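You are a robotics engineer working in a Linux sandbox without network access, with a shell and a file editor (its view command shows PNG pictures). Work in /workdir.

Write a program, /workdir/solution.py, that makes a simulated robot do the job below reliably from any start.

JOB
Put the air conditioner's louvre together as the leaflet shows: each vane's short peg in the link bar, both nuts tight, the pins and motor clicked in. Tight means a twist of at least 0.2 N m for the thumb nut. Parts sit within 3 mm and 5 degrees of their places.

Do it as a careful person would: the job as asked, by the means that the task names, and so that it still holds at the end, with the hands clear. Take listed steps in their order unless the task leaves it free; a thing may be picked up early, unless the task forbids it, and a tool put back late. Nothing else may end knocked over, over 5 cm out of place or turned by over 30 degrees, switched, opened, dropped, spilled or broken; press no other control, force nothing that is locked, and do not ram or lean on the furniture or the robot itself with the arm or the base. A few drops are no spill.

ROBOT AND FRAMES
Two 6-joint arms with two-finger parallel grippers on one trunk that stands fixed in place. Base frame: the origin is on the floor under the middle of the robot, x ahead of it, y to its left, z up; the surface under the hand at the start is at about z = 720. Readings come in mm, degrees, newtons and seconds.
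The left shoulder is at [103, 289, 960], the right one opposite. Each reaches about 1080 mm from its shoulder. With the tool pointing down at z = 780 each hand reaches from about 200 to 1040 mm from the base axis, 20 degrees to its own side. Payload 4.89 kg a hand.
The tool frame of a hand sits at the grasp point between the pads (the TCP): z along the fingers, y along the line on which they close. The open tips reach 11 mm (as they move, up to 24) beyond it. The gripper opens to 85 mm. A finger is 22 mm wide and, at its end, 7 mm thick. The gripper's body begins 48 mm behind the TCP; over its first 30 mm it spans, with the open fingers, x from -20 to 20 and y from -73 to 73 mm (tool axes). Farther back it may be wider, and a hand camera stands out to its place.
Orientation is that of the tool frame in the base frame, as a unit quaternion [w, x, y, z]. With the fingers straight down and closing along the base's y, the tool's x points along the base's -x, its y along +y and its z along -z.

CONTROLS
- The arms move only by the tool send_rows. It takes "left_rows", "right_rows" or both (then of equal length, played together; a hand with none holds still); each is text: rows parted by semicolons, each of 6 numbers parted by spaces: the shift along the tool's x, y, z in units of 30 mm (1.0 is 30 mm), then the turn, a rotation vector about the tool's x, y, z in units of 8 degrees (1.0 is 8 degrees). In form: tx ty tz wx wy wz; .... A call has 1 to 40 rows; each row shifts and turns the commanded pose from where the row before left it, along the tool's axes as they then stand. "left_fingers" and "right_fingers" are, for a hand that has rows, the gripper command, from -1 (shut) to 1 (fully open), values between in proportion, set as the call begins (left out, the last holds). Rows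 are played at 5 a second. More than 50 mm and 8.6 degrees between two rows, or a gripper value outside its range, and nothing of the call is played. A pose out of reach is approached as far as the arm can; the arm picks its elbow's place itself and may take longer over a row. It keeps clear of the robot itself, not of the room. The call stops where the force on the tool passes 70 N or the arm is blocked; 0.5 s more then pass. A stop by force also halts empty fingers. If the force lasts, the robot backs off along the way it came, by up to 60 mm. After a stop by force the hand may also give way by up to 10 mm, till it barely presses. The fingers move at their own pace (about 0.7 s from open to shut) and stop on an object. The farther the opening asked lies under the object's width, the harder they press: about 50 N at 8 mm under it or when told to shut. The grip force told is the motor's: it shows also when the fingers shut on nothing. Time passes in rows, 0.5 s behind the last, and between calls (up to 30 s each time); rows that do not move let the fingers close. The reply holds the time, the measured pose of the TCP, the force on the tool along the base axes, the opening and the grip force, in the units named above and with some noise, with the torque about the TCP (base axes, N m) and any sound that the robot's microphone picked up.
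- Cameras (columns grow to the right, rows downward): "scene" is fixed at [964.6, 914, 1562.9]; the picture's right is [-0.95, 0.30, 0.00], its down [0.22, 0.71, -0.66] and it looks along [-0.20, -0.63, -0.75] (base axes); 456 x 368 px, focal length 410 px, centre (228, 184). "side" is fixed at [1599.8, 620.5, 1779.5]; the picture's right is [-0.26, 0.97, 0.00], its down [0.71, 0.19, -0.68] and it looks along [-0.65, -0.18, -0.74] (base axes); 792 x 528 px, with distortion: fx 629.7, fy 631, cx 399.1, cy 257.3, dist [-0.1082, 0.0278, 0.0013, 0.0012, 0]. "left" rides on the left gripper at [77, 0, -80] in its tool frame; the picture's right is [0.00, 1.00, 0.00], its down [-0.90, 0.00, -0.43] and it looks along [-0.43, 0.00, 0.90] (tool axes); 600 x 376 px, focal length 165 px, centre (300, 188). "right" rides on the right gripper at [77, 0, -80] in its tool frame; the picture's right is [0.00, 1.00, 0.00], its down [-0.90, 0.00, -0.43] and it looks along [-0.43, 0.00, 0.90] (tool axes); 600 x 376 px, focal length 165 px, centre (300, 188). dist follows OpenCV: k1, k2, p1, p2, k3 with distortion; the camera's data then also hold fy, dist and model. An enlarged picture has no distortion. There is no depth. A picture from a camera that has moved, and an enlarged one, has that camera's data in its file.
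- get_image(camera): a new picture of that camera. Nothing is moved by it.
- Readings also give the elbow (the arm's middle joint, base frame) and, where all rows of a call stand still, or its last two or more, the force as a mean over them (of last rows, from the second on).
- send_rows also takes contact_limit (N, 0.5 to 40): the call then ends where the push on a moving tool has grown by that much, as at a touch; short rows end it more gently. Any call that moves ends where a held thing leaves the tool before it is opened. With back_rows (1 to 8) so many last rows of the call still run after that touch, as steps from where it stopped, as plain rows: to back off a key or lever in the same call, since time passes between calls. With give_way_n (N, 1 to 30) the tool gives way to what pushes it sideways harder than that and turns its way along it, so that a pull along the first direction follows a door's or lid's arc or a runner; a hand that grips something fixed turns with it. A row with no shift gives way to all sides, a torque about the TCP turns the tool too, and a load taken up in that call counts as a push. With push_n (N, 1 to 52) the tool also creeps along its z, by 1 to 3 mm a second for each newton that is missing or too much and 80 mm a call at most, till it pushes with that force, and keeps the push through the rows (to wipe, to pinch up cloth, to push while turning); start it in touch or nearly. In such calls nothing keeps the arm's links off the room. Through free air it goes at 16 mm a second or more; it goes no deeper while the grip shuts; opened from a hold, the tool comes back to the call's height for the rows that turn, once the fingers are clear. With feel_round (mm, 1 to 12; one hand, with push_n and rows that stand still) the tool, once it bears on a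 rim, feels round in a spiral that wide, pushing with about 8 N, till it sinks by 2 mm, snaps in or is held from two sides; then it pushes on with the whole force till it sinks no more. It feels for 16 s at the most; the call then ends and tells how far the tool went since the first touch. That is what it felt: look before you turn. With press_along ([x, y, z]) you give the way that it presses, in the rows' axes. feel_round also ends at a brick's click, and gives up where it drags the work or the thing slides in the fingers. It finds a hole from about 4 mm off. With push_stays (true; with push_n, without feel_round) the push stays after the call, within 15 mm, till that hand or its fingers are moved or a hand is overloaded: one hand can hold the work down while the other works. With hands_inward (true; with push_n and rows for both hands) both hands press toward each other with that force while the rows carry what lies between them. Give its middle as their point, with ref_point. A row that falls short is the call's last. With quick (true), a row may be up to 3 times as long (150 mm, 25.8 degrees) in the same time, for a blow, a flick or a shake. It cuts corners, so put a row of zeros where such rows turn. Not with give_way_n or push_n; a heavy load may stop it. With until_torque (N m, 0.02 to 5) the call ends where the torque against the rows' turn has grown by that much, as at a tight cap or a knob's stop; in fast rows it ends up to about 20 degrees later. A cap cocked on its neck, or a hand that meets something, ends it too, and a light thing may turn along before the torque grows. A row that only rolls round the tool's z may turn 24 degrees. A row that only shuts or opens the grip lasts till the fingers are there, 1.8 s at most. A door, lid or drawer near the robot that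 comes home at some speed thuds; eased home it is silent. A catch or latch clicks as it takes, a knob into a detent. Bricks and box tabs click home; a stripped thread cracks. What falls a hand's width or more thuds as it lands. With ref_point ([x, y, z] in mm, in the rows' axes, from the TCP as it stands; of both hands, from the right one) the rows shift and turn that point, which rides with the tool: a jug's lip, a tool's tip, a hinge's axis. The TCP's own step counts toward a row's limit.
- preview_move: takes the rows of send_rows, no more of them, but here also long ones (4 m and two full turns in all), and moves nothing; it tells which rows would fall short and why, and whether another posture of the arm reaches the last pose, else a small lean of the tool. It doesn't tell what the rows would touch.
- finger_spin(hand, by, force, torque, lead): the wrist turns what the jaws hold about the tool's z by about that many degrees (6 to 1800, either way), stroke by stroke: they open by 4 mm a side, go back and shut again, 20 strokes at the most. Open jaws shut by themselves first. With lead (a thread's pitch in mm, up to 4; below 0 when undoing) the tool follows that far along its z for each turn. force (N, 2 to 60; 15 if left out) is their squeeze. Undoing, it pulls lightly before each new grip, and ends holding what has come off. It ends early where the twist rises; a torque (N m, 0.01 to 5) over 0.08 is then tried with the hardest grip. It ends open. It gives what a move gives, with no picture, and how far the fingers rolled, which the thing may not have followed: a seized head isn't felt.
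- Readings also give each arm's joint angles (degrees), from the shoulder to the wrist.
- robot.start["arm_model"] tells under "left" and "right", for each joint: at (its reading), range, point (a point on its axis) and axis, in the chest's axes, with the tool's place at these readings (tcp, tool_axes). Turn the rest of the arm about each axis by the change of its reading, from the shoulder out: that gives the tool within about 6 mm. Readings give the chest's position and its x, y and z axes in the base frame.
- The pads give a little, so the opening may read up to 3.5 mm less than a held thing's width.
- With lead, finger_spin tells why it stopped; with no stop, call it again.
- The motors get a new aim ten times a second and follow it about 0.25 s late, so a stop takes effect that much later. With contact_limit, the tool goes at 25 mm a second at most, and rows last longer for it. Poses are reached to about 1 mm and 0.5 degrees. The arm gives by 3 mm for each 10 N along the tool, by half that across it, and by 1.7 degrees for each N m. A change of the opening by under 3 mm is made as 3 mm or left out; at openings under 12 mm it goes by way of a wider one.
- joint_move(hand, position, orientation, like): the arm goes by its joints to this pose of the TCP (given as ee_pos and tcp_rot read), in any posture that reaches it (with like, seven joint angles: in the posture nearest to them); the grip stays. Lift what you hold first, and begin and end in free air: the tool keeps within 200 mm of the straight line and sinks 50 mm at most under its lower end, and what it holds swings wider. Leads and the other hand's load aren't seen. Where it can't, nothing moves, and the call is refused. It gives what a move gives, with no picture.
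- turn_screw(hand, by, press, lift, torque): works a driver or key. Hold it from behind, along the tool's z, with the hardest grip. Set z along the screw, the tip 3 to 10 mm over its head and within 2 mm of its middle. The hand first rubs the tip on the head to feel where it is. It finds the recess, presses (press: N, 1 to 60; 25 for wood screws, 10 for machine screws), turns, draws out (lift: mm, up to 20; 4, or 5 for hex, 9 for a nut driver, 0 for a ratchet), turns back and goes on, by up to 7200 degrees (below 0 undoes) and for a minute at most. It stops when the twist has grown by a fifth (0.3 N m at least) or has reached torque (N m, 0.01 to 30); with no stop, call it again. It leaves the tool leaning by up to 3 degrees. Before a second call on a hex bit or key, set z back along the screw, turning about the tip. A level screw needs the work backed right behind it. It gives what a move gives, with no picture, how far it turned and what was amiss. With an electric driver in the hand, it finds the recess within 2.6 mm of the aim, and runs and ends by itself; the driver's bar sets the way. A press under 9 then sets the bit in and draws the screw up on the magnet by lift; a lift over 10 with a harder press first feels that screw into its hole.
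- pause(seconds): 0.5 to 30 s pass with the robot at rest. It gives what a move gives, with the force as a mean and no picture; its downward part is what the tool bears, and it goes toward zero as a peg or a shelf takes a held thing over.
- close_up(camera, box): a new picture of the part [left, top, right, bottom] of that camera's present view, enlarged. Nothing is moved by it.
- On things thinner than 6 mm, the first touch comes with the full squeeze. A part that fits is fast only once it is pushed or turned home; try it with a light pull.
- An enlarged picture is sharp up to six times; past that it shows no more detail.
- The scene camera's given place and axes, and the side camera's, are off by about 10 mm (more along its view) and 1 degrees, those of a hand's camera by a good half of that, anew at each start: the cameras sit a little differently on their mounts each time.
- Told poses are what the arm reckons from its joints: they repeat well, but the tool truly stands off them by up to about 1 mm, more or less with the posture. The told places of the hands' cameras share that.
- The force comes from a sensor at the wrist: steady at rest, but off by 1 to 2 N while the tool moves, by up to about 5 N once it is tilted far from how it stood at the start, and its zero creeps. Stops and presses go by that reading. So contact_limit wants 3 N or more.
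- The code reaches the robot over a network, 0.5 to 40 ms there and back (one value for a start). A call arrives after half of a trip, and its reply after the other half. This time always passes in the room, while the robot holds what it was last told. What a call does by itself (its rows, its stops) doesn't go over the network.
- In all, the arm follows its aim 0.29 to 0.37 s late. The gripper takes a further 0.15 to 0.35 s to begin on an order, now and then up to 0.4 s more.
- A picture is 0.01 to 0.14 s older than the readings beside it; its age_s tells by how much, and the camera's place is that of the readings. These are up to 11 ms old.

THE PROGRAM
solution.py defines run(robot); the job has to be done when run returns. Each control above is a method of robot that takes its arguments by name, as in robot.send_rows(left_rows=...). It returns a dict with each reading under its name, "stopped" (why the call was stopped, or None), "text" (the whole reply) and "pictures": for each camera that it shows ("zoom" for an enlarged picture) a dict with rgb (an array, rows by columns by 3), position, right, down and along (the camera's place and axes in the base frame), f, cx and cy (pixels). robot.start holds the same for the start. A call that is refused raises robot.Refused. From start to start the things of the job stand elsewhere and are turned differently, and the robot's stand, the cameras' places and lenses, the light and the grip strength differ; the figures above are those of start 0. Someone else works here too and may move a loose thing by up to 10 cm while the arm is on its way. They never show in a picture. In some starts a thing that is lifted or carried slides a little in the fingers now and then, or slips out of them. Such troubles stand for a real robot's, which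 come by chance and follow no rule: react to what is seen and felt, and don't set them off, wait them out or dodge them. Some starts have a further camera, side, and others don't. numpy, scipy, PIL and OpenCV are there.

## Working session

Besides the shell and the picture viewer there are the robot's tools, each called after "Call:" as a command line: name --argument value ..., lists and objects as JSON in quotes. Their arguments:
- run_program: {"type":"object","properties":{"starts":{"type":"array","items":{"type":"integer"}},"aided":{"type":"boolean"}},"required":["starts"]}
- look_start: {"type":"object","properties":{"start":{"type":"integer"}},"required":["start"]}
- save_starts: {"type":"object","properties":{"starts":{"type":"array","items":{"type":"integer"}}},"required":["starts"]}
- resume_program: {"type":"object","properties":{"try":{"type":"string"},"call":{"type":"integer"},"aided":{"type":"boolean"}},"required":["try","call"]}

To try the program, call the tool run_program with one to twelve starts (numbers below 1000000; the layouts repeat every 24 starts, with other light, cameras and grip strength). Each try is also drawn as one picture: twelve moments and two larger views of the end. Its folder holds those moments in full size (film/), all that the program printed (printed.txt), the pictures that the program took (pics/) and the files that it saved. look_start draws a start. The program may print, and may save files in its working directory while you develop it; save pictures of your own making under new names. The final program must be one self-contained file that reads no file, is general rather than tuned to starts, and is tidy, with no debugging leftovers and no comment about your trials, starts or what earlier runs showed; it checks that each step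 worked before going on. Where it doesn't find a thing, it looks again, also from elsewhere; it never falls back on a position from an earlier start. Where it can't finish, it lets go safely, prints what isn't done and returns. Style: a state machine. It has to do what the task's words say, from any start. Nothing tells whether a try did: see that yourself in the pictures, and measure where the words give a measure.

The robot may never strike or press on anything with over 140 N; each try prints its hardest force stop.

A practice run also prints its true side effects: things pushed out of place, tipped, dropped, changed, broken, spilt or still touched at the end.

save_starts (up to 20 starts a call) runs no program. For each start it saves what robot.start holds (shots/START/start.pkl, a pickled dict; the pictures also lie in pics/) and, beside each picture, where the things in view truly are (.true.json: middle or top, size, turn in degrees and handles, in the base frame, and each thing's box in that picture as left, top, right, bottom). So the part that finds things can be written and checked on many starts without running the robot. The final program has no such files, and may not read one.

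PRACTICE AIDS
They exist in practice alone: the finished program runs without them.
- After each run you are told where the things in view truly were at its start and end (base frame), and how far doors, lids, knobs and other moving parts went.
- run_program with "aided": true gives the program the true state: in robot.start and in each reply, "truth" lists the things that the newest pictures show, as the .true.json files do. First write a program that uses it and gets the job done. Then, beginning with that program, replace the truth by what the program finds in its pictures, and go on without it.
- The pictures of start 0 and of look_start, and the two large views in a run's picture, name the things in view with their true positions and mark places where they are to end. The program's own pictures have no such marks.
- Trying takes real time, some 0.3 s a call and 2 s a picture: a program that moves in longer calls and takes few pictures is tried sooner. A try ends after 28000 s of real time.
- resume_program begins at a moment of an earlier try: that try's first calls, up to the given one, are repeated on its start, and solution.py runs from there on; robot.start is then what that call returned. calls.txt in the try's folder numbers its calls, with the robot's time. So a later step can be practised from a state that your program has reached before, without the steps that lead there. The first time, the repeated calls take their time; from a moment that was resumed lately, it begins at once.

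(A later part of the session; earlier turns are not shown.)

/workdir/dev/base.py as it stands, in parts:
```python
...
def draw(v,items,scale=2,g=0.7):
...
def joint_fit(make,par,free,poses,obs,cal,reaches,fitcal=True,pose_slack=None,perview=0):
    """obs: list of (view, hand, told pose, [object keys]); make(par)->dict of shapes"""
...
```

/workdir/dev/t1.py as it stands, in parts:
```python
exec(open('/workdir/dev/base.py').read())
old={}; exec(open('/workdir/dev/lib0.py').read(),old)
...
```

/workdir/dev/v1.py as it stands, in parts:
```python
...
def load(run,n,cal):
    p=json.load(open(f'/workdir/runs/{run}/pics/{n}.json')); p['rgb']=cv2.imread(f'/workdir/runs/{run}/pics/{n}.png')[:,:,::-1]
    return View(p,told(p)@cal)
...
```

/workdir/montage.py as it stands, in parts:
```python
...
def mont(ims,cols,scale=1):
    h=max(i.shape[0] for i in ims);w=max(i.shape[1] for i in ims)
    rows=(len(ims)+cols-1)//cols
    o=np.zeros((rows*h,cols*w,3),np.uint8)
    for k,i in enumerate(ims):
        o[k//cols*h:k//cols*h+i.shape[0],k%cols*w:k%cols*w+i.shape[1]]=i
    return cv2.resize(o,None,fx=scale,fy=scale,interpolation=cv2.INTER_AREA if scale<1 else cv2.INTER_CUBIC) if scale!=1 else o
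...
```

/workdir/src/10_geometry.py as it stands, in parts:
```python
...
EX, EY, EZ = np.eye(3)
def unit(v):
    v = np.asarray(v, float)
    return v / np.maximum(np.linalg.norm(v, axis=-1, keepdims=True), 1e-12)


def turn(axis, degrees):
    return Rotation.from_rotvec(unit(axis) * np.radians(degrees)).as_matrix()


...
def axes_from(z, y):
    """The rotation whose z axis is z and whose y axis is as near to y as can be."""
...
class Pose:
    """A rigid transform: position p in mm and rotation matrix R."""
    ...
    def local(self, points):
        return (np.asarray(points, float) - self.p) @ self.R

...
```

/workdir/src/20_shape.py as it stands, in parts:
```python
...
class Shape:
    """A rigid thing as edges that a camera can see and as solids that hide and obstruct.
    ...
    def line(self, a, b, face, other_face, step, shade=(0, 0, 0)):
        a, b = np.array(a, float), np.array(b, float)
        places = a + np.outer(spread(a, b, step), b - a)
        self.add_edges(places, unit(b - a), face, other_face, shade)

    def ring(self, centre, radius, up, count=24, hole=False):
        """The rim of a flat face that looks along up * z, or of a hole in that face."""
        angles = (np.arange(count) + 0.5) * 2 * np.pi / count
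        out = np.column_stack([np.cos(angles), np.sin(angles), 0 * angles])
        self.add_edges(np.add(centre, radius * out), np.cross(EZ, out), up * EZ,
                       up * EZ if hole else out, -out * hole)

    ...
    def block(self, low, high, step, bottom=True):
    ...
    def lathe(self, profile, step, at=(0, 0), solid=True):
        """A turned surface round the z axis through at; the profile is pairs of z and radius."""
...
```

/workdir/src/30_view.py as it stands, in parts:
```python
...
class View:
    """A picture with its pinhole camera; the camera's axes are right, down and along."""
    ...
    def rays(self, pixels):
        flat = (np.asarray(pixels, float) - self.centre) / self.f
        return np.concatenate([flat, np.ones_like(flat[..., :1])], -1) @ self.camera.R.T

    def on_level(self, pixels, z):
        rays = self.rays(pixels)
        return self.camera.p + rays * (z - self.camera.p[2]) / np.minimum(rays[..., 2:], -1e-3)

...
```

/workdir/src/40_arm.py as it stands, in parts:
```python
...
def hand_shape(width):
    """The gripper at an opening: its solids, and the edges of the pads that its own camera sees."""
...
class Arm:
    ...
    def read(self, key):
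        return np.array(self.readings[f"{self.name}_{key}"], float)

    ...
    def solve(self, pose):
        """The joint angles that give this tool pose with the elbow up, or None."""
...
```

Call:
run_program --starts '[0]'

```text
start 0: the program ran to its end; ended at 203 s after 92 calls; force stops 0; side effects: none; picture: runs/009_start0/film.png
truly, at the start (base frame, mm): louvre frame middle [768.0, 241.0, 805.0], turned 145.0 degrees; link bar middle [523.0, -21.0, 748.0], turned -45.0 degrees; louvre vane middle [838.0, 436.0, 735.0], turned -64.0 degrees; louvre vane middle [942.0, 417.0, 739.0], turned 13.0 degrees; louvre vane middle [1056.0, 485.0, 733.0], turned -134.0 degrees; louvre vane middle [915.0, 366.0, 730.0], turned -64.0 degrees; louvre vane middle [838.0, 437.0, 731.0], turned 116.0 degrees; louvre vane middle [899.0, 297.0, 736.0], turned 58.0 degrees; louvre vane middle [910.0, 548.0, 734.0], turned -138.0 degrees; top rail middle [569.0, 25.0, 741.0], turned -45.0 degrees; thumb nut middle [414.0, -102.0, 734.0], turned 153.0 degrees; thumb nut middle [599.0, 92.0, 733.0], turned 147.0 degrees; pivot pin middle [432.0, 90.0, 731.0], turned -28.0 degrees; pivot pin middle [473.0, -89.0, 731.0], turned -58.0 degrees; pivot pin middle [533.0, 129.0, 727.0], turned 68.0 degrees; pivot pin middle [457.0, -58.0, 731.0], turned 26.0 degrees
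truly, at the end (base frame, mm): louvre frame middle [768.0, 241.0, 805.0], turned 145.0 degrees; link bar middle [540.0, -49.0, 748.0], turned -44.0 degrees; louvre vane middle [838.0, 436.0, 735.0], turned -64.0 degrees; louvre vane middle [942.0, 417.0, 739.0], turned 13.0 degrees; louvre vane middle [1056.0, 485.0, 733.0], turned -134.0 degrees; louvre vane middle [915.0, 366.0, 730.0], turned -64.0 degrees; louvre vane middle [838.0, 437.0, 731.0], turned 116.0 degrees; louvre vane middle [899.0, 297.0, 736.0], turned 58.0 degrees; louvre vane middle [910.0, 548.0, 734.0], turned -138.0 degrees; top rail middle [567.0, 25.0, 741.0], turned -46.0 degrees; thumb nut middle [414.0, -102.0, 734.0], turned 153.0 degrees; thumb nut middle [599.0, 92.0, 733.0], turned 147.0 degrees; pivot pin middle [432.0, 90.0, 731.0], turned -28.0 degrees; pivot pin middle [473.0, -89.0, 731.0], turned -58.0 degrees; pivot pin middle [533.0, 129.0, 727.0], turned 68.0 degrees; pivot pin middle [457.0, -58.0, 731.0], turned 25.0 degrees
left 1.0 [-0.35  4.54  2.91] [ 0.12  0.44 -0.19] 1.0992193222045898
right 1.0 [-0.79  0.16  6.84] [-0.39  0.7   0.3 ] 1.1237313747406006
NO IK right [ 380.93 -192.85  754.34] [ 0.26  0.72 -0.64]
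travel right None [ 5.57  0.57 -3.72] [-0.63  0.71 -1.17] [-0.02 -0.44  0.26  1.02 -0.01 -0.44]
NO IK right [615.42 185.1  761.68] [-0.12 -0.7  -0.7 ]
travel right None [-3.15 -0.91  1.05] [-0.77 -1.65 -0.35] [-0.18 -0.39 -0.49 -2.53 -1.18  0.54]
NO IK right [ 358.93 -155.85  758.34] [ 0.26  0.72 -0.64]
NO IK right [ 356.84 -183.15  949.18] [ 0.43  0.43 -0.79]
travel right None [1.7 0.3 1.1] [-0.    0.11 -0.11] [ 0.05  0.32  0.02  0.34  0.   -0.05]
NO ROUTE left [860.74 272.94 904.97] 1.9838479489109178 1.674366548882313
arrive [-0.82 -0.65  0.1 ] [-0.11  0.03  0.17] cam [-0.9  -0.88  0.28] [-0.06 -0.09  0.31]
pause [-0.74 -0.7   0.3 ] [-0.11  0.03  0.28] cam [-0.78 -0.89  0.26] [-0.07 -0.1   0.36]
[0, 0, -20] [-0.54 -0.6  -0.3 ] [-0.11  0.03  0.28] cam [-0.74 -0.53 -0.4 ] [-0.06 -0.07  0.34]
[0, 50, 0] [-0.18 -0.61  0.1 ] [0.25 0.04 0.28] cam [-0.72 -0.64 -0.07] [ 0.26 -0.13  0.32]
[0, 0, -20] [-0.3  -0.77  0.  ] [0.25 0.04 0.28] cam [-0.64 -0.77 -0.27] [ 0.3  -0.13  0.33]
[0.5, 0, 0] [ 0.1  -0.56 -0.1 ] [0.25 0.04 0.28] cam [ 0.07 -0.8  -0.19] [ 0.3  -0.14  0.34]
[0.5, 0, 0] [-0.45 -0.29 -0.1 ] [0.25 0.04 0.28] cam [-0.47 -0.55 -0.18] [ 0.31 -0.13  0.34]
[0, 0.5, 0] [-0.61 -1.04  0.  ] [0.25 0.04 0.28] cam [-0.34 -1.24 -0.07] [ 0.3  -0.13  0.34]
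[0, -0.5, 0] [-0.48 -0.52 -0.2 ] [0.25 0.04 0.28] cam [-0.45 -0.65  0.02] [ 0.3  -0.13  0.31]
[-30, 0, 0] [-0.63 -0.9   0.  ] [0.25 0.04 0.28] cam [-0.92 -1.04  0.06] [ 0.31 -0.1   0.32]
[0, 0, 30] [-0.83 -1.01 -0.1 ] [0.25 0.04 0.28] cam [-0.98 -0.87  0.02] [ 0.27 -0.13  0.34]
settle [ 0.27 -0.31  0.1 ] [0.25 0.04 0.28] cam [ 0.25 -0.19  0.21] [ 0.3  -0.14  0.33]
settle [-0.04  0.64 -0.1 ] [-0.43 -0.22 -0.2 ] cam [-0.31  0.62  0.02] [-0.33 -0.43 -0.16]
settle [-0.48 -0.16  0.  ] [ 0.22 -0.07 -0.2 ] cam [-0.72 -0.19 -0.09] [ 0.29 -0.14 -0.16]
```

```bash
cd /workdir; python3 - <<'E'
exec(open('/workdir/dev/base.py').read())
D=pickle.load(open('runs/009_start0/data.pkl','rb'))
ims=[]
for i,d in enumerate(D):
    im=(255*(d['rgb'][:,:,::-1]/255.)**.7).astype(np.uint8); cv2.putText(im,f"{i} {d['tag']}",(5,25),0,0.8,(0,255,255),2); ims.append(im)
cv2.imwrite('v/a.png',mont(ims[:12],3)); cv2.imwrite('v/b.png',mont(ims[12:],3)); print(len(ims))
E
```

```text
25
```

View /workdir/v/a.png

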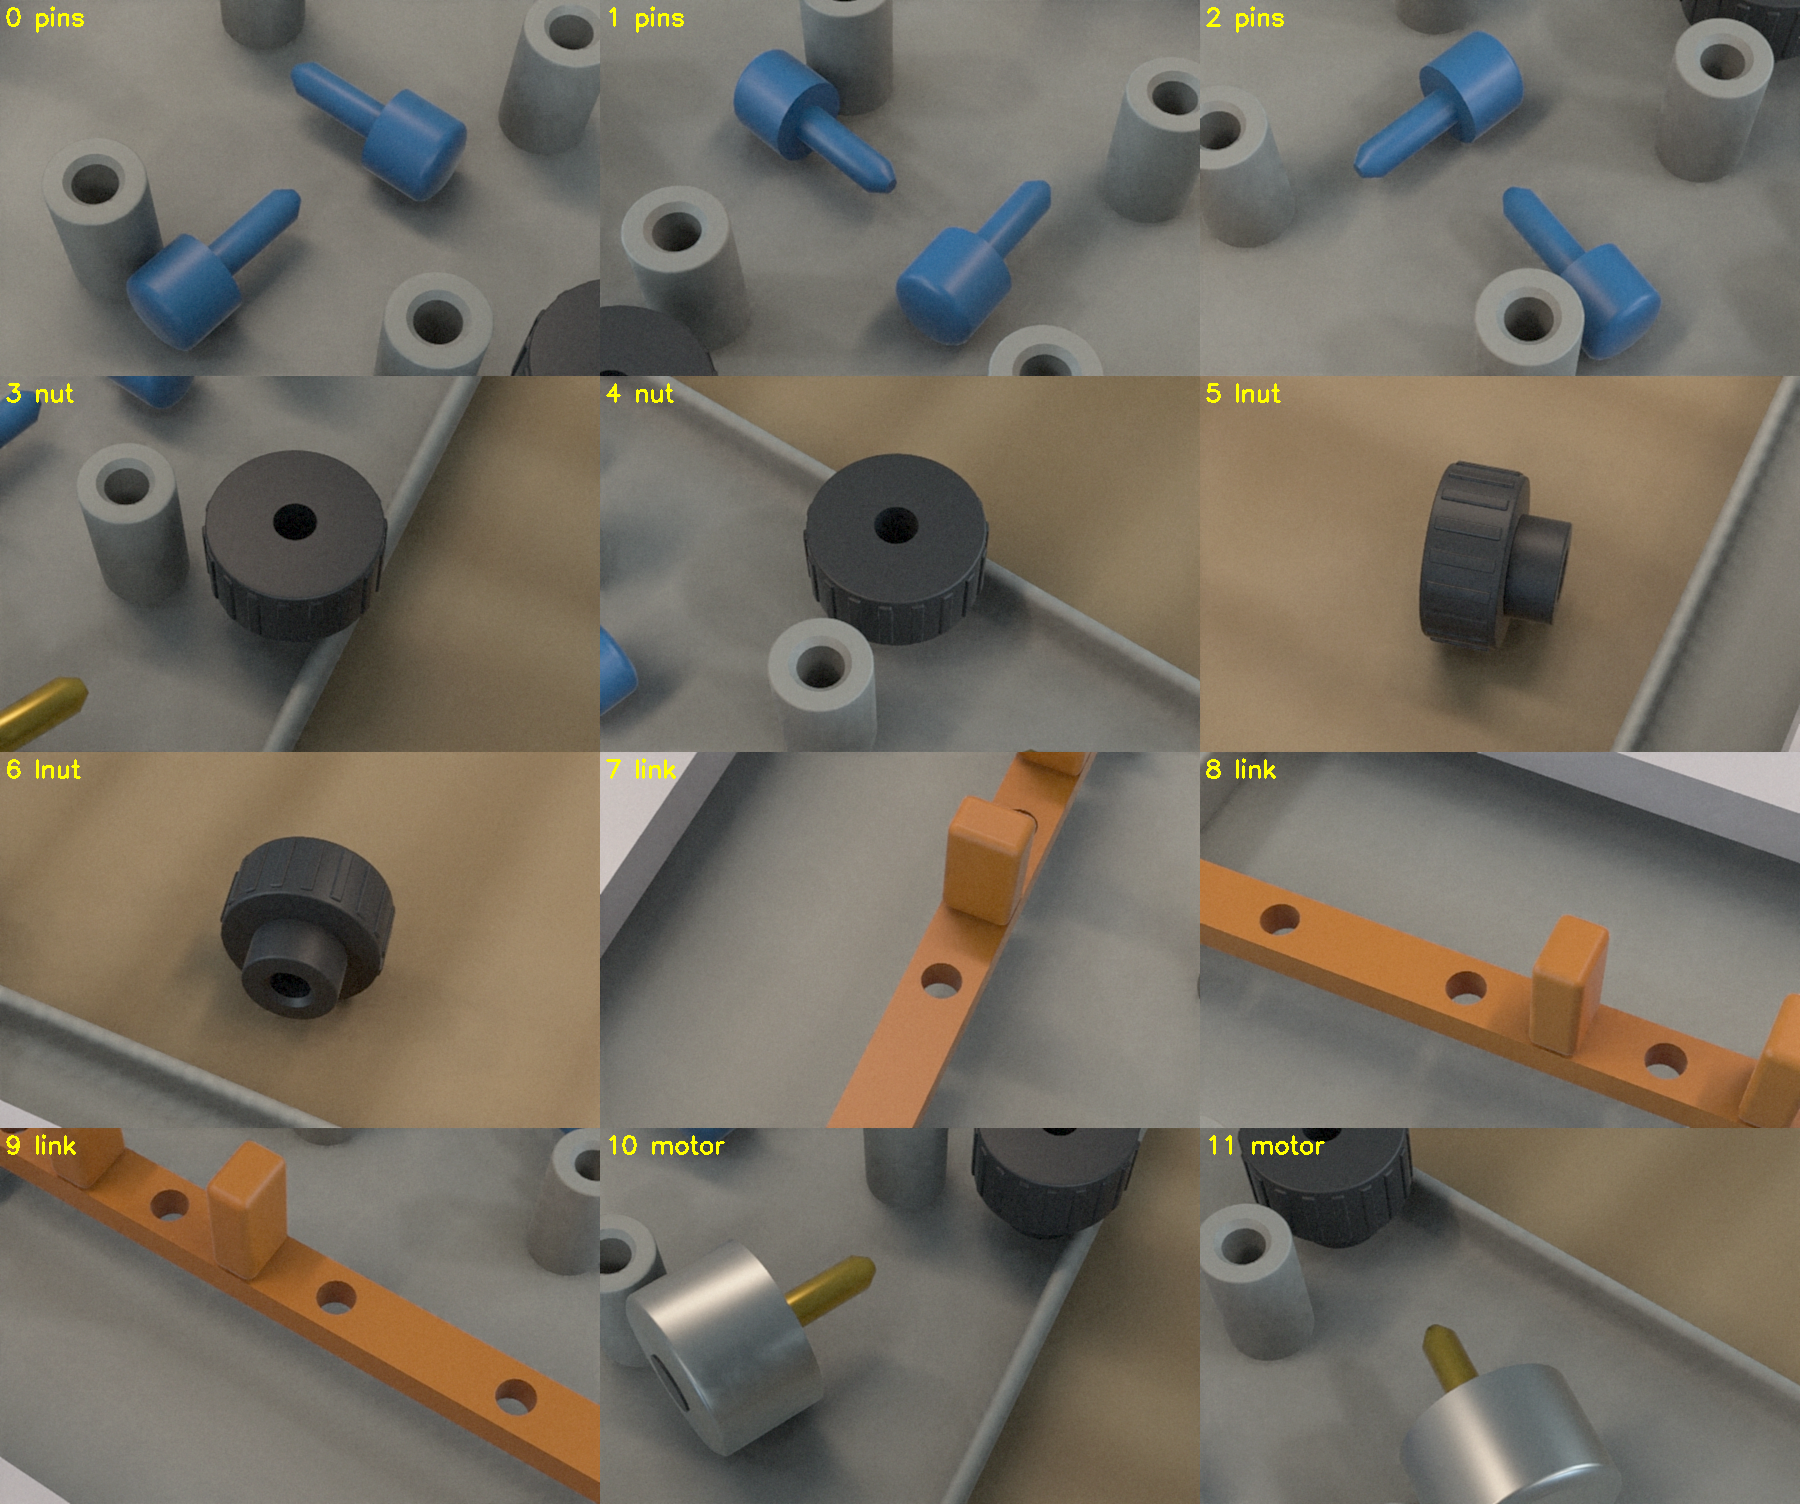

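View /workdir/v/b.png

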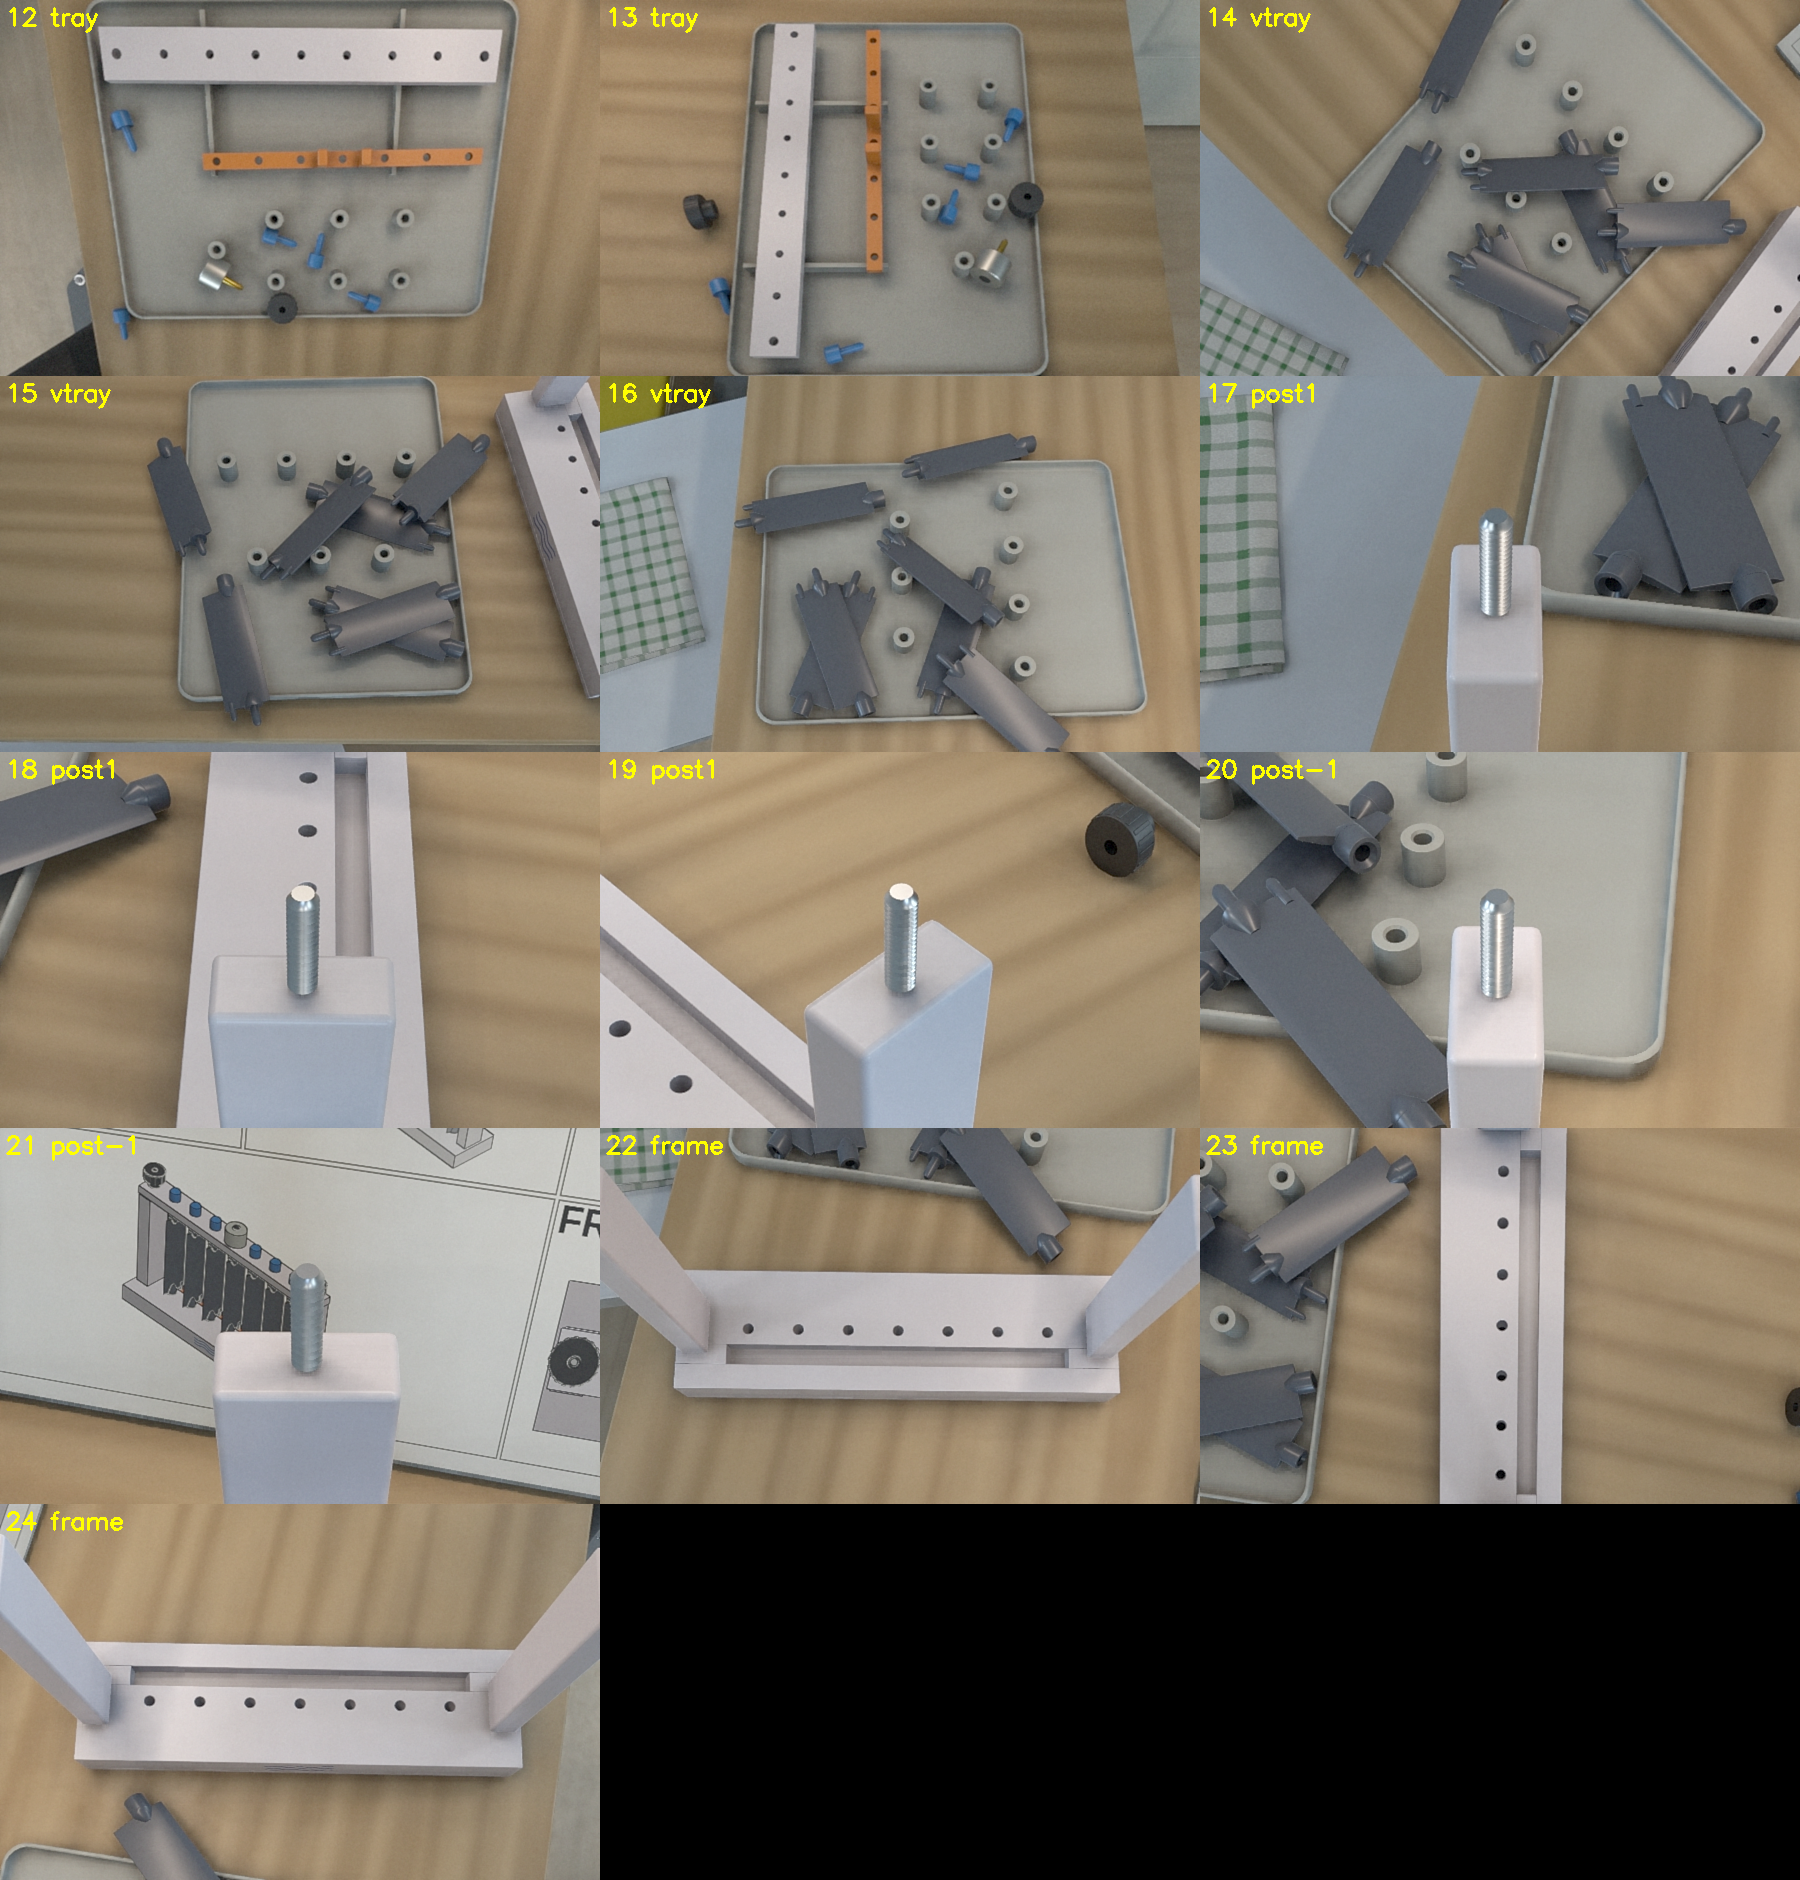

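```bash
cd /workdir; cat >> dev/base.py <<'E'
def loadD(path):
    D=pickle.load(open(path,'rb'))
    for d in D:
        d['v']=View(d,Pose(*d['cam']),Pose(*d['tool']),[(hand_shape(round(d['w']*2)/2),Pose(*d['tool']))])
    return D
def tri(*obs):
    A=np.zeros((3,3));b=np.zeros(3)
    for v,px in obs:
        r=unit(v.rays(np.array(px,float))); M=np.eye(3)-np.outer(r,r); A+=M; b+=M@v.camera.p
    X=np.linalg.solve(A,b); return X
def dimfit(make,par,free,poses,views,reaches,perview=4,slack=None):
    obs=[(v,'c',v.camera,ks) for v,ks in views]
    cams=[v.camera for v,_ in views]
    par=joint_fit(make,par,free,poses,obs,dict(c=Pose()),reaches,fitcal=False,perview=perview,pose_slack=slack)
    S=make(par); ims=[draw(v,[(S[k.split('#')[0]],poses[k]) for k in ks],1.5) for v,ks in views]
    for (v,_),c in zip(views,cams): v.camera=c
    return par,ims
E
cat > dev/d1.py <<'E'
exec(open('/workdir/dev/base.py').read())
D=loadD('/workdir/runs/009_start0/data.pkl'); V=[d['v'] for d in D]
def P(i,x,y):
    j=i%12; return V[i],(x-600*(j%3),y-376*(j//3))
out=[]
# pin
def make(p):
    s=Shape()
    s.lathe([(-p['L'],p['tr']),(-p['L']+p['tc'],p['r']),(0,p['r'])],1.03); s.lathe([(0,p['R']),(p['H']-p['c'],p['R'])],1.03)
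    s.lathe([(p['H']-p['c'],p['R']),(p['H']-.3*p['c'],p['R']-.3*p['c'])],5)
    s.ring([0,0,0],p['R'],-1); s.ring([0,0,-p['L']],p['tr'],-1,8); s.ring([0,0,p['H']-.3*p['c']],p['R']-.3*p['c'],1)
    return dict(p=s)
tipA=tri(P(0,294,70),P(1,890,187),P(2,1360,170)); hA=tri(P(0,440,162),P(1,760,85),P(2,1500,62))
tipA=tri(P(0,294,70),P(1,1045,187),P(2,1510,193)); hA=tri(P(0,440,162),P(1,933,310),P(2,1632,325))
tipB=tri(P(0,295,195),P(1,890,187),P(2,1360,170)); hB=tri(P(0,160,308),P(1,762,85),P(2,1497,65))
print(tipA,hA,tipB,hB)
poses={k:Pose(t+unit(h-t)*19,axes_from(h-t,EZ)) for k,t,h in(('p#a',tipA,hA),('p#b',tipB,hB))}
par=dict(L=19,tr=1,tc=2.5,r=2.5,R=7,H=12,c=1.5)
par,ims=dimfit(make,par,['L','tr','r','R','H','tc'],poses,[(V[i],['p#a','p#b']) for i in(0,1,2)],[2,1.5,1,1,.7,.7,.5,.5,.5,.3,.3]); out+=ims[:2]
# motor
tip=tri(P(10,872,1268),P(11,1436,1329)); h=tri(P(10,672,1382),P(11,1545,1510)); print(tip,h)
poses=dict(p=Pose(tip+unit(h-tip)*19,axes_from(h-tip,EZ)))
par=dict(L=19,tr=1,tc=2.5,r=2.5,R=14,H=19,c=1.)
par,ims=dimfit(make,par,['L','tr','r','R','H'],poses,[(V[i],['p']) for i in(10,11)],[2,1.5,1,1,.7,.7,.5,.5,.5,.3,.3]); out+=ims
# nut
def make(p):
    s=Shape()
    s.lathe([(0,p['r']),(p['h'],p['r'])],1.03); s.lathe([(p['h'],p['R']),(p['H'],p['R'])],1.03)
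    s.ring([0,0,0],p['r'],-1); s.ring([0,0,p['h']],p['Rr'],-1); s.ring([0,0,p['H']],p['Rr'],1); s.ring([0,0,p['H']],p['b'],1,12,True); s.ring([0,0,0],p['bb'],-1,12,True)
    return dict(n=s)
top=tri(P(3,295,521),P(4,896,525)); b=tri(P(5,1564,573),P(6,289,986)); t=tri(P(5,1425,553),P(6,320,885)); print(top,b,t)
poses={'n#u':Pose(top-EZ*20),'n#l':Pose(b,axes_from((t-b)*[1,1,0],EZ))}
par=dict(r=7,h=8,R=13.2,Rr=13,H=20,b=3.1,bb=3.1)
par,ims=dimfit(make,par,list(par),poses,[(V[3],['n#u']),(V[4],['n#u']),(V[5],['n#l']),(V[6],['n#l'])],[2,1.5,1,1,.7,.7,.5,.5,.5,.3,.3]); out+=ims[1:]
# sockets
def make(p):
    s=Shape(); s.lathe([(-p['h'],p['R']),(0,p['R'])],2.03); s.ring([0,0,0],p['R'],1); s.ring([0,0,-p['h']],p['R'],-1); s.ring([0,0,-p['d']],p['b'],1,12,True)
    return dict(s=s)
a=tri(P(0,95,183),P(1,845,-10),P(2,1529,316)); b=tri(P(0,437,320),P(1,676,231),P(2,1723,59)); print(a,b)
poses={'s#a':Pose(a),'s#b':Pose(b)}
par=dict(h=22,R=7,b=3.2,d=1)
par,ims=dimfit(make,par,list(par),poses,[(V[i],['s#a','s#b']) for i in(0,1,2)],[2,1.5,1,1,.7,.7,.5,.5,.5,.3,.3],slack=[5,5,5,1e-4,1e-4,1e-4]); out+=ims[:1]
cv2.imwrite('/workdir/v/a.png',mont(out,3,.7))
E
python3 dev/d1.py | grep -v '^c '
```

```text
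[476.35 -77.27 735.24] [457.89 -79.82 717.72] [472.53 -74.3  729.24] [452.48 -59.57 750.45]
support 0.30093375177936077 mad 0.08399387767580846
{'L': '20.62+-0.26', 'tr': '1.00+-0.23', 'r': '2.67+-0.09', 'R': '7.20+-0.07', 'H': '13.95+-0.21', 'tc': '2.29+-0.41'}
p#a [462.62 -78.6  722.09] [-82.06  -0.04 135.21]
p#b [461.33 -65.69 740.69] [-127.25   -0.82   48.12]
[402.15 -64.   737.65] [391.44 -28.37 740.57]
support 0.8531390069813515 mad 0.025011598746620997
{'L': '18.88+-0.22', 'tr': '1.27+-0.20', 'r': '2.90+-0.04', 'R': '14.01+-0.08', 'H': '18.52+-0.16'}
p [397.78 -45.87 737.68] [-164.78   -0.05   90.06]
[ 414.6  -101.62  743.78] [593.78  83.29 733.28] [606.17 102.4  731.82]
support 0.9532472468135007 mad 0.048943323082057
{'r': '7.91+-0.06', 'h': '8.00+-0.11', 'R': '13.89+-0.05', 'Rr': '13.37+-0.07', 'H': '20.06+-0.16', 'b': '3.29+-0.07', 'bb': '2.16+-0.23'}
n#l [593.94  83.31 732.5 ] [147.76   0.01  89.28]
n#u [ 414.83 -101.46  723.52] [-0.   -0.48  0.44]
[466.81 -42.77 743.74] [429.52 -79.89 744.01]
support 0.9113174332586084 mad 0.04022911937318966
{'h': '20.70+-0.15', 'R': '7.42+-0.03', 'b': '3.20+-1.00', 'd': '1.00+-1.00'}
s#a [466.83 -42.5  744.59] [-0.  0. -0.]
s#b [429.45 -79.85 744.52] [ 0. -0. -0.]
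```

View /workdir/v/a.png

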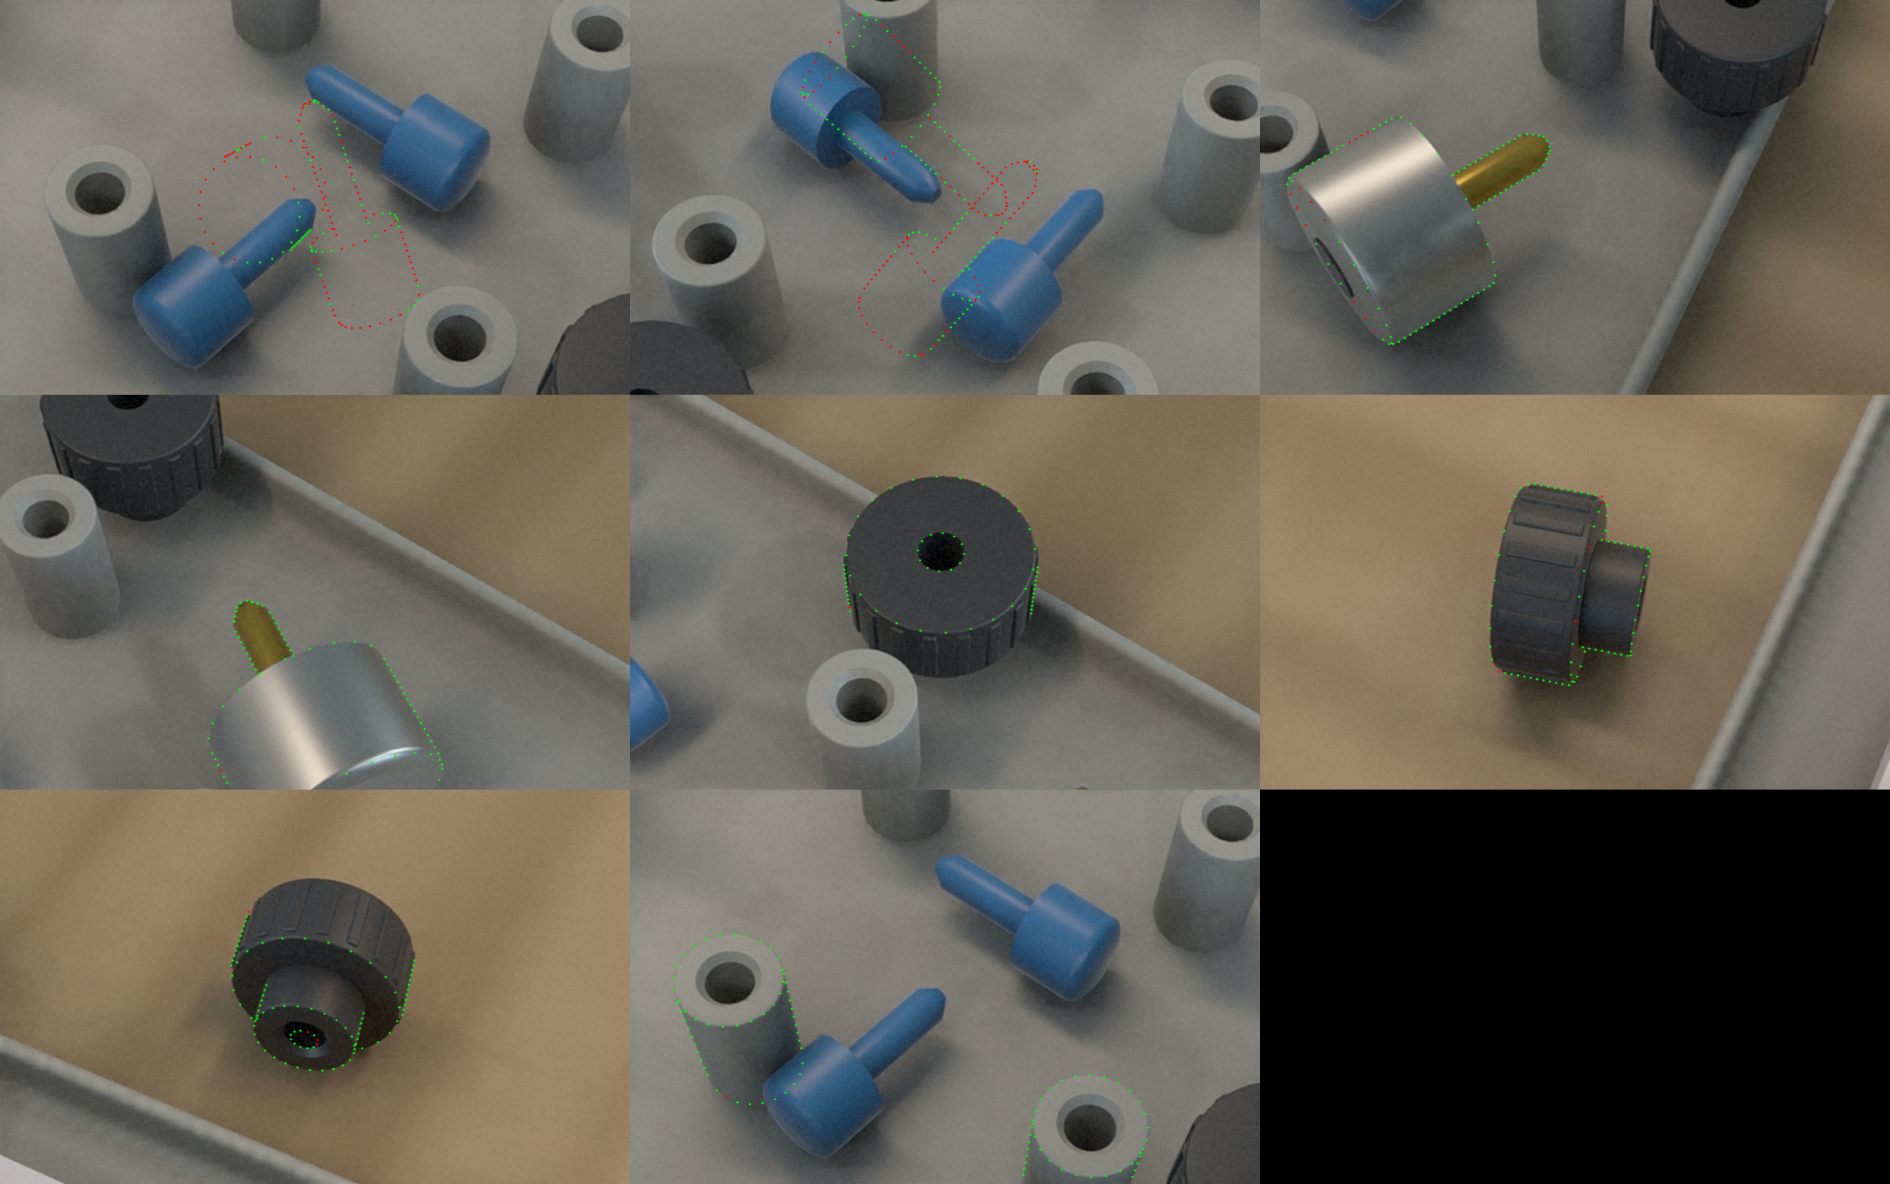

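```bash
cd /workdir; cat > dev/d2.py <<'E'
exec(open('/workdir/dev/d1.py').read().split('tipA=')[0])
tipA=tri(P(0,294,70),P(1,1045,187),P(2,1360,170)); hA=tri(P(0,440,162),P(1,933,310),P(2,1497,65))
tipB=tri(P(0,295,195),P(1,890,187),P(2,1510,193)); hB=tri(P(0,160,308),P(1,762,85),P(2,1632,325))
poses={k:Pose(t+unit(h-t)*19,axes_from(h-t,EZ)) for k,t,h in(('p#a',tipA,hA),('p#b',tipB,hB))}
par=dict(L=19,tr=1,tc=2.5,r=2.5,R=7,H=12,c=1.5)
par,ims=dimfit(make,par,['L','tr','r','R','H','tc'],poses,[(V[i],['p#a','p#b']) for i in(0,1,2)],[2,1.5,1,1,.7,.7,.5,.5,.5,.3,.3]); out+=ims[:1]
# link
def make(p):
    s=Shape(); s.block([-113,-p['w'],-p['t']],[113,p['w'],0],2.03)
    for x in range(-3,4): s.ring([34*x,0,0],p['b'],1,16,True)
    for g in(-1,1): s.block([g*p['x']-p['lx'],-p['ly'],0],[g*p['x']+p['lx'],p['ly'],p['h']],1.53,False)
    return dict(l=s)
poses=dict(l=Pose([540,-49,742],turn(EZ,-44)))
par=dict(w=6,t=6,b=3.3,x=17,lx=4,ly=6,h=18)
par,ims=dimfit(make,par,list(par),poses,[(V[i],['l']) for i in(7,8,9)],[3,2,1.5,1,1,.7,.7,.5,.5,.5,.3,.3],perview=8); out+=ims[:2]
# frame
def make(p):
    s=Shape(); s.block([-150,-42,-p['B']],[150,42,0],6.03,False)
    for x in range(-3,4): s.ring([34*x,0,0],p['b'],1,16,True)
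    for y,g in((p['y0'],1),(p['y1'],-1)):
        s.line([-p['cx'],y,0],[p['cx'],y,0],EZ,g*EY,6.03,g*EY)
    s.line([-p['cx'],p['y0'],-p['d']],[p['cx'],p['y0'],-p['d']],EY+EZ*.0,EY,6.03) if 0 else None
    for g in(-1,1):
        s.line([g*p['cx'],p['y0'],0],[g*p['cx'],p['y1'],0],EZ,EZ,2.03,-g*EX)
        s.block([g*p['X']-p['px'],-p['py'],0],[g*p['X']+p['px'],p['py'],p['H']],3.03,False)
        s.lathe([(p['H'],p['sr']),(p['S']-p['sc'],p['sr']),(p['S'],p['st'])],1.03,(g*p['X'],0)); s.ring([g*p['X'],0,p['S']],p['st'],1,12)
    return dict(f=s)
poses=dict(f=Pose([768,241,744],turn(EZ,145)))
par=dict(B=24,b=3.7,y0=11,y1=25,d=8,cx=116,X=137,px=8,py=17,H=123,sr=3,S=146,sc=1.2,st=2)
par,ims=dimfit(make,par,[k for k in par if k not in('d','sc','B')],poses,[(V[i],['f']) for i in range(17,25)],[3,2,1.5,1,1,.7,.7,.5,.5,.5,.3,.3],perview=4); out+=[ims[i] for i in(0,1,2,4,5,6)]
cv2.imwrite('/workdir/v/a.png',mont(out,3,.7))
# trays
for name,pts in dict(
 corner=[((12,95,0),),],).items(): pass
T=Pose([0,0,0],turn(EZ,-45))
def lev(i,x,y,z):
    v,px=P(i,x,y); return T.local(v.on_level(px,z))
print('ptray sockets',[lev(12,x,y,744.5)[:2] for x,y in((274,218),(339,218),(404,217),(217,249),(276,281),(338,280),(400,280))])
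print('rim',[lev(12,x,y,731)[:2] for x,y in((100,100),(122,290),(300,317),(440,314),(484,280),(505,100))],[lev(13,x,y,731)[:2] for x,y in((742,200),(900,25),(1035,200))])
print('rests',[lev(12,x,y,736)[:2] for x,y in((211,174),(203,10),(394,175),(402,10))])
for a,b in(((14,1526,45),(15,227,461)),((14,1572,92),(15,287,460)),((14,1618,137),(15,346,459)),((14,1663,182),(15,406,457)),((14,1470,153),(15,257,557)),((14,1516,198),(15,321,555)),((14,1562,242),(15,384,553))):
    print('vsock',T.local(tri(P(*a),P(*b))))
print('vrim',[lev(15,x,y,731)[:2] for x,y in((187,420),(180,660),(330,379),(330,694),(440,420),(468,660))])
E
python3 dev/d2.py | grep -v '^c '
```

```text
support 0.9496813264949078 mad 0.040797046270222834
{'L': '18.92+-0.10', 'tr': '1.19+-0.09', 'r': '2.90+-0.02', 'R': '6.99+-0.03', 'H': '11.68+-0.07', 'tc': '2.53+-0.18'}
p#a [470.65 -90.27 730.47] [-58.16  -0.    90.47]
p#b [455.67 -54.83 730.58] [-154.51   -0.01   90.29]
support 0.932968283119459 mad 0.016916508735811756
{'w': '6.01+-0.02', 't': '5.90+-0.07', 'b': '3.31+-0.03', 'x': '16.93+-0.06', 'lx': '3.68+-0.05', 'ly': '5.67+-0.05', 'h': '17.26+-0.10'}
l [540.05 -49.26 741.36] [-44.32   0.1    0.06]
support 0.9527953042830266 mad 0.07628613881117885
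{'b': '3.61+-0.04', 'y0': '10.99+-0.06', 'y1': '25.13+-0.06', 'cx': '115.96+-0.13', 'X': '137.14+-0.08', 'px': '8.82+-0.03', 'py': '17.41+-1.00', 'H': '123.13+-0.17', 'sr': '2.95+-0.02', 'S': '146.27+-0.18', 'st': '1.99+-0.05'}
f [767.1  240.9  743.34] [144.57  -0.05  -0.09]
ptray sockets [array([360.  , 301.08]), array([414.36, 300.72]), array([468.8 , 301.18]), array([310.63, 275.78]), array([360.24, 247.68]), array([414.56, 248.14]), array([468.99, 247.72])]
rim [array([223.31, 392.12]), array([218.86, 237.68]), array([380.93, 210.61]), array([511.89, 212.41]), array([549.02, 244.35]), array([546.96, 390.7 ])] [array([369.26, 457.41]), array([546.32, 323.9 ]), array([368.5 , 210.93])]
rests [array([308.35, 336.19]), array([311.03, 450.37]), array([460.18, 334.55]), array([459.02, 449.93])]
vsock [ 438.27 1043.26  740.31]
vsock [439.12 987.27 740.54]
vsock [442.4  931.94 738.21]
vsock [443.11 876.   739.84]
vsock [ 339.69 1012.99  739.68]
vsock [340.71 956.77 741.33]
vsock [342.98 901.13 740.73]
vrim [array([ 493.97, 1086.26]), array([ 247.53, 1077.19]), array([543.98, 944.85]), array([218.01, 949.68]), array([494.26, 837.41]), array([247.89, 831.55])]
```

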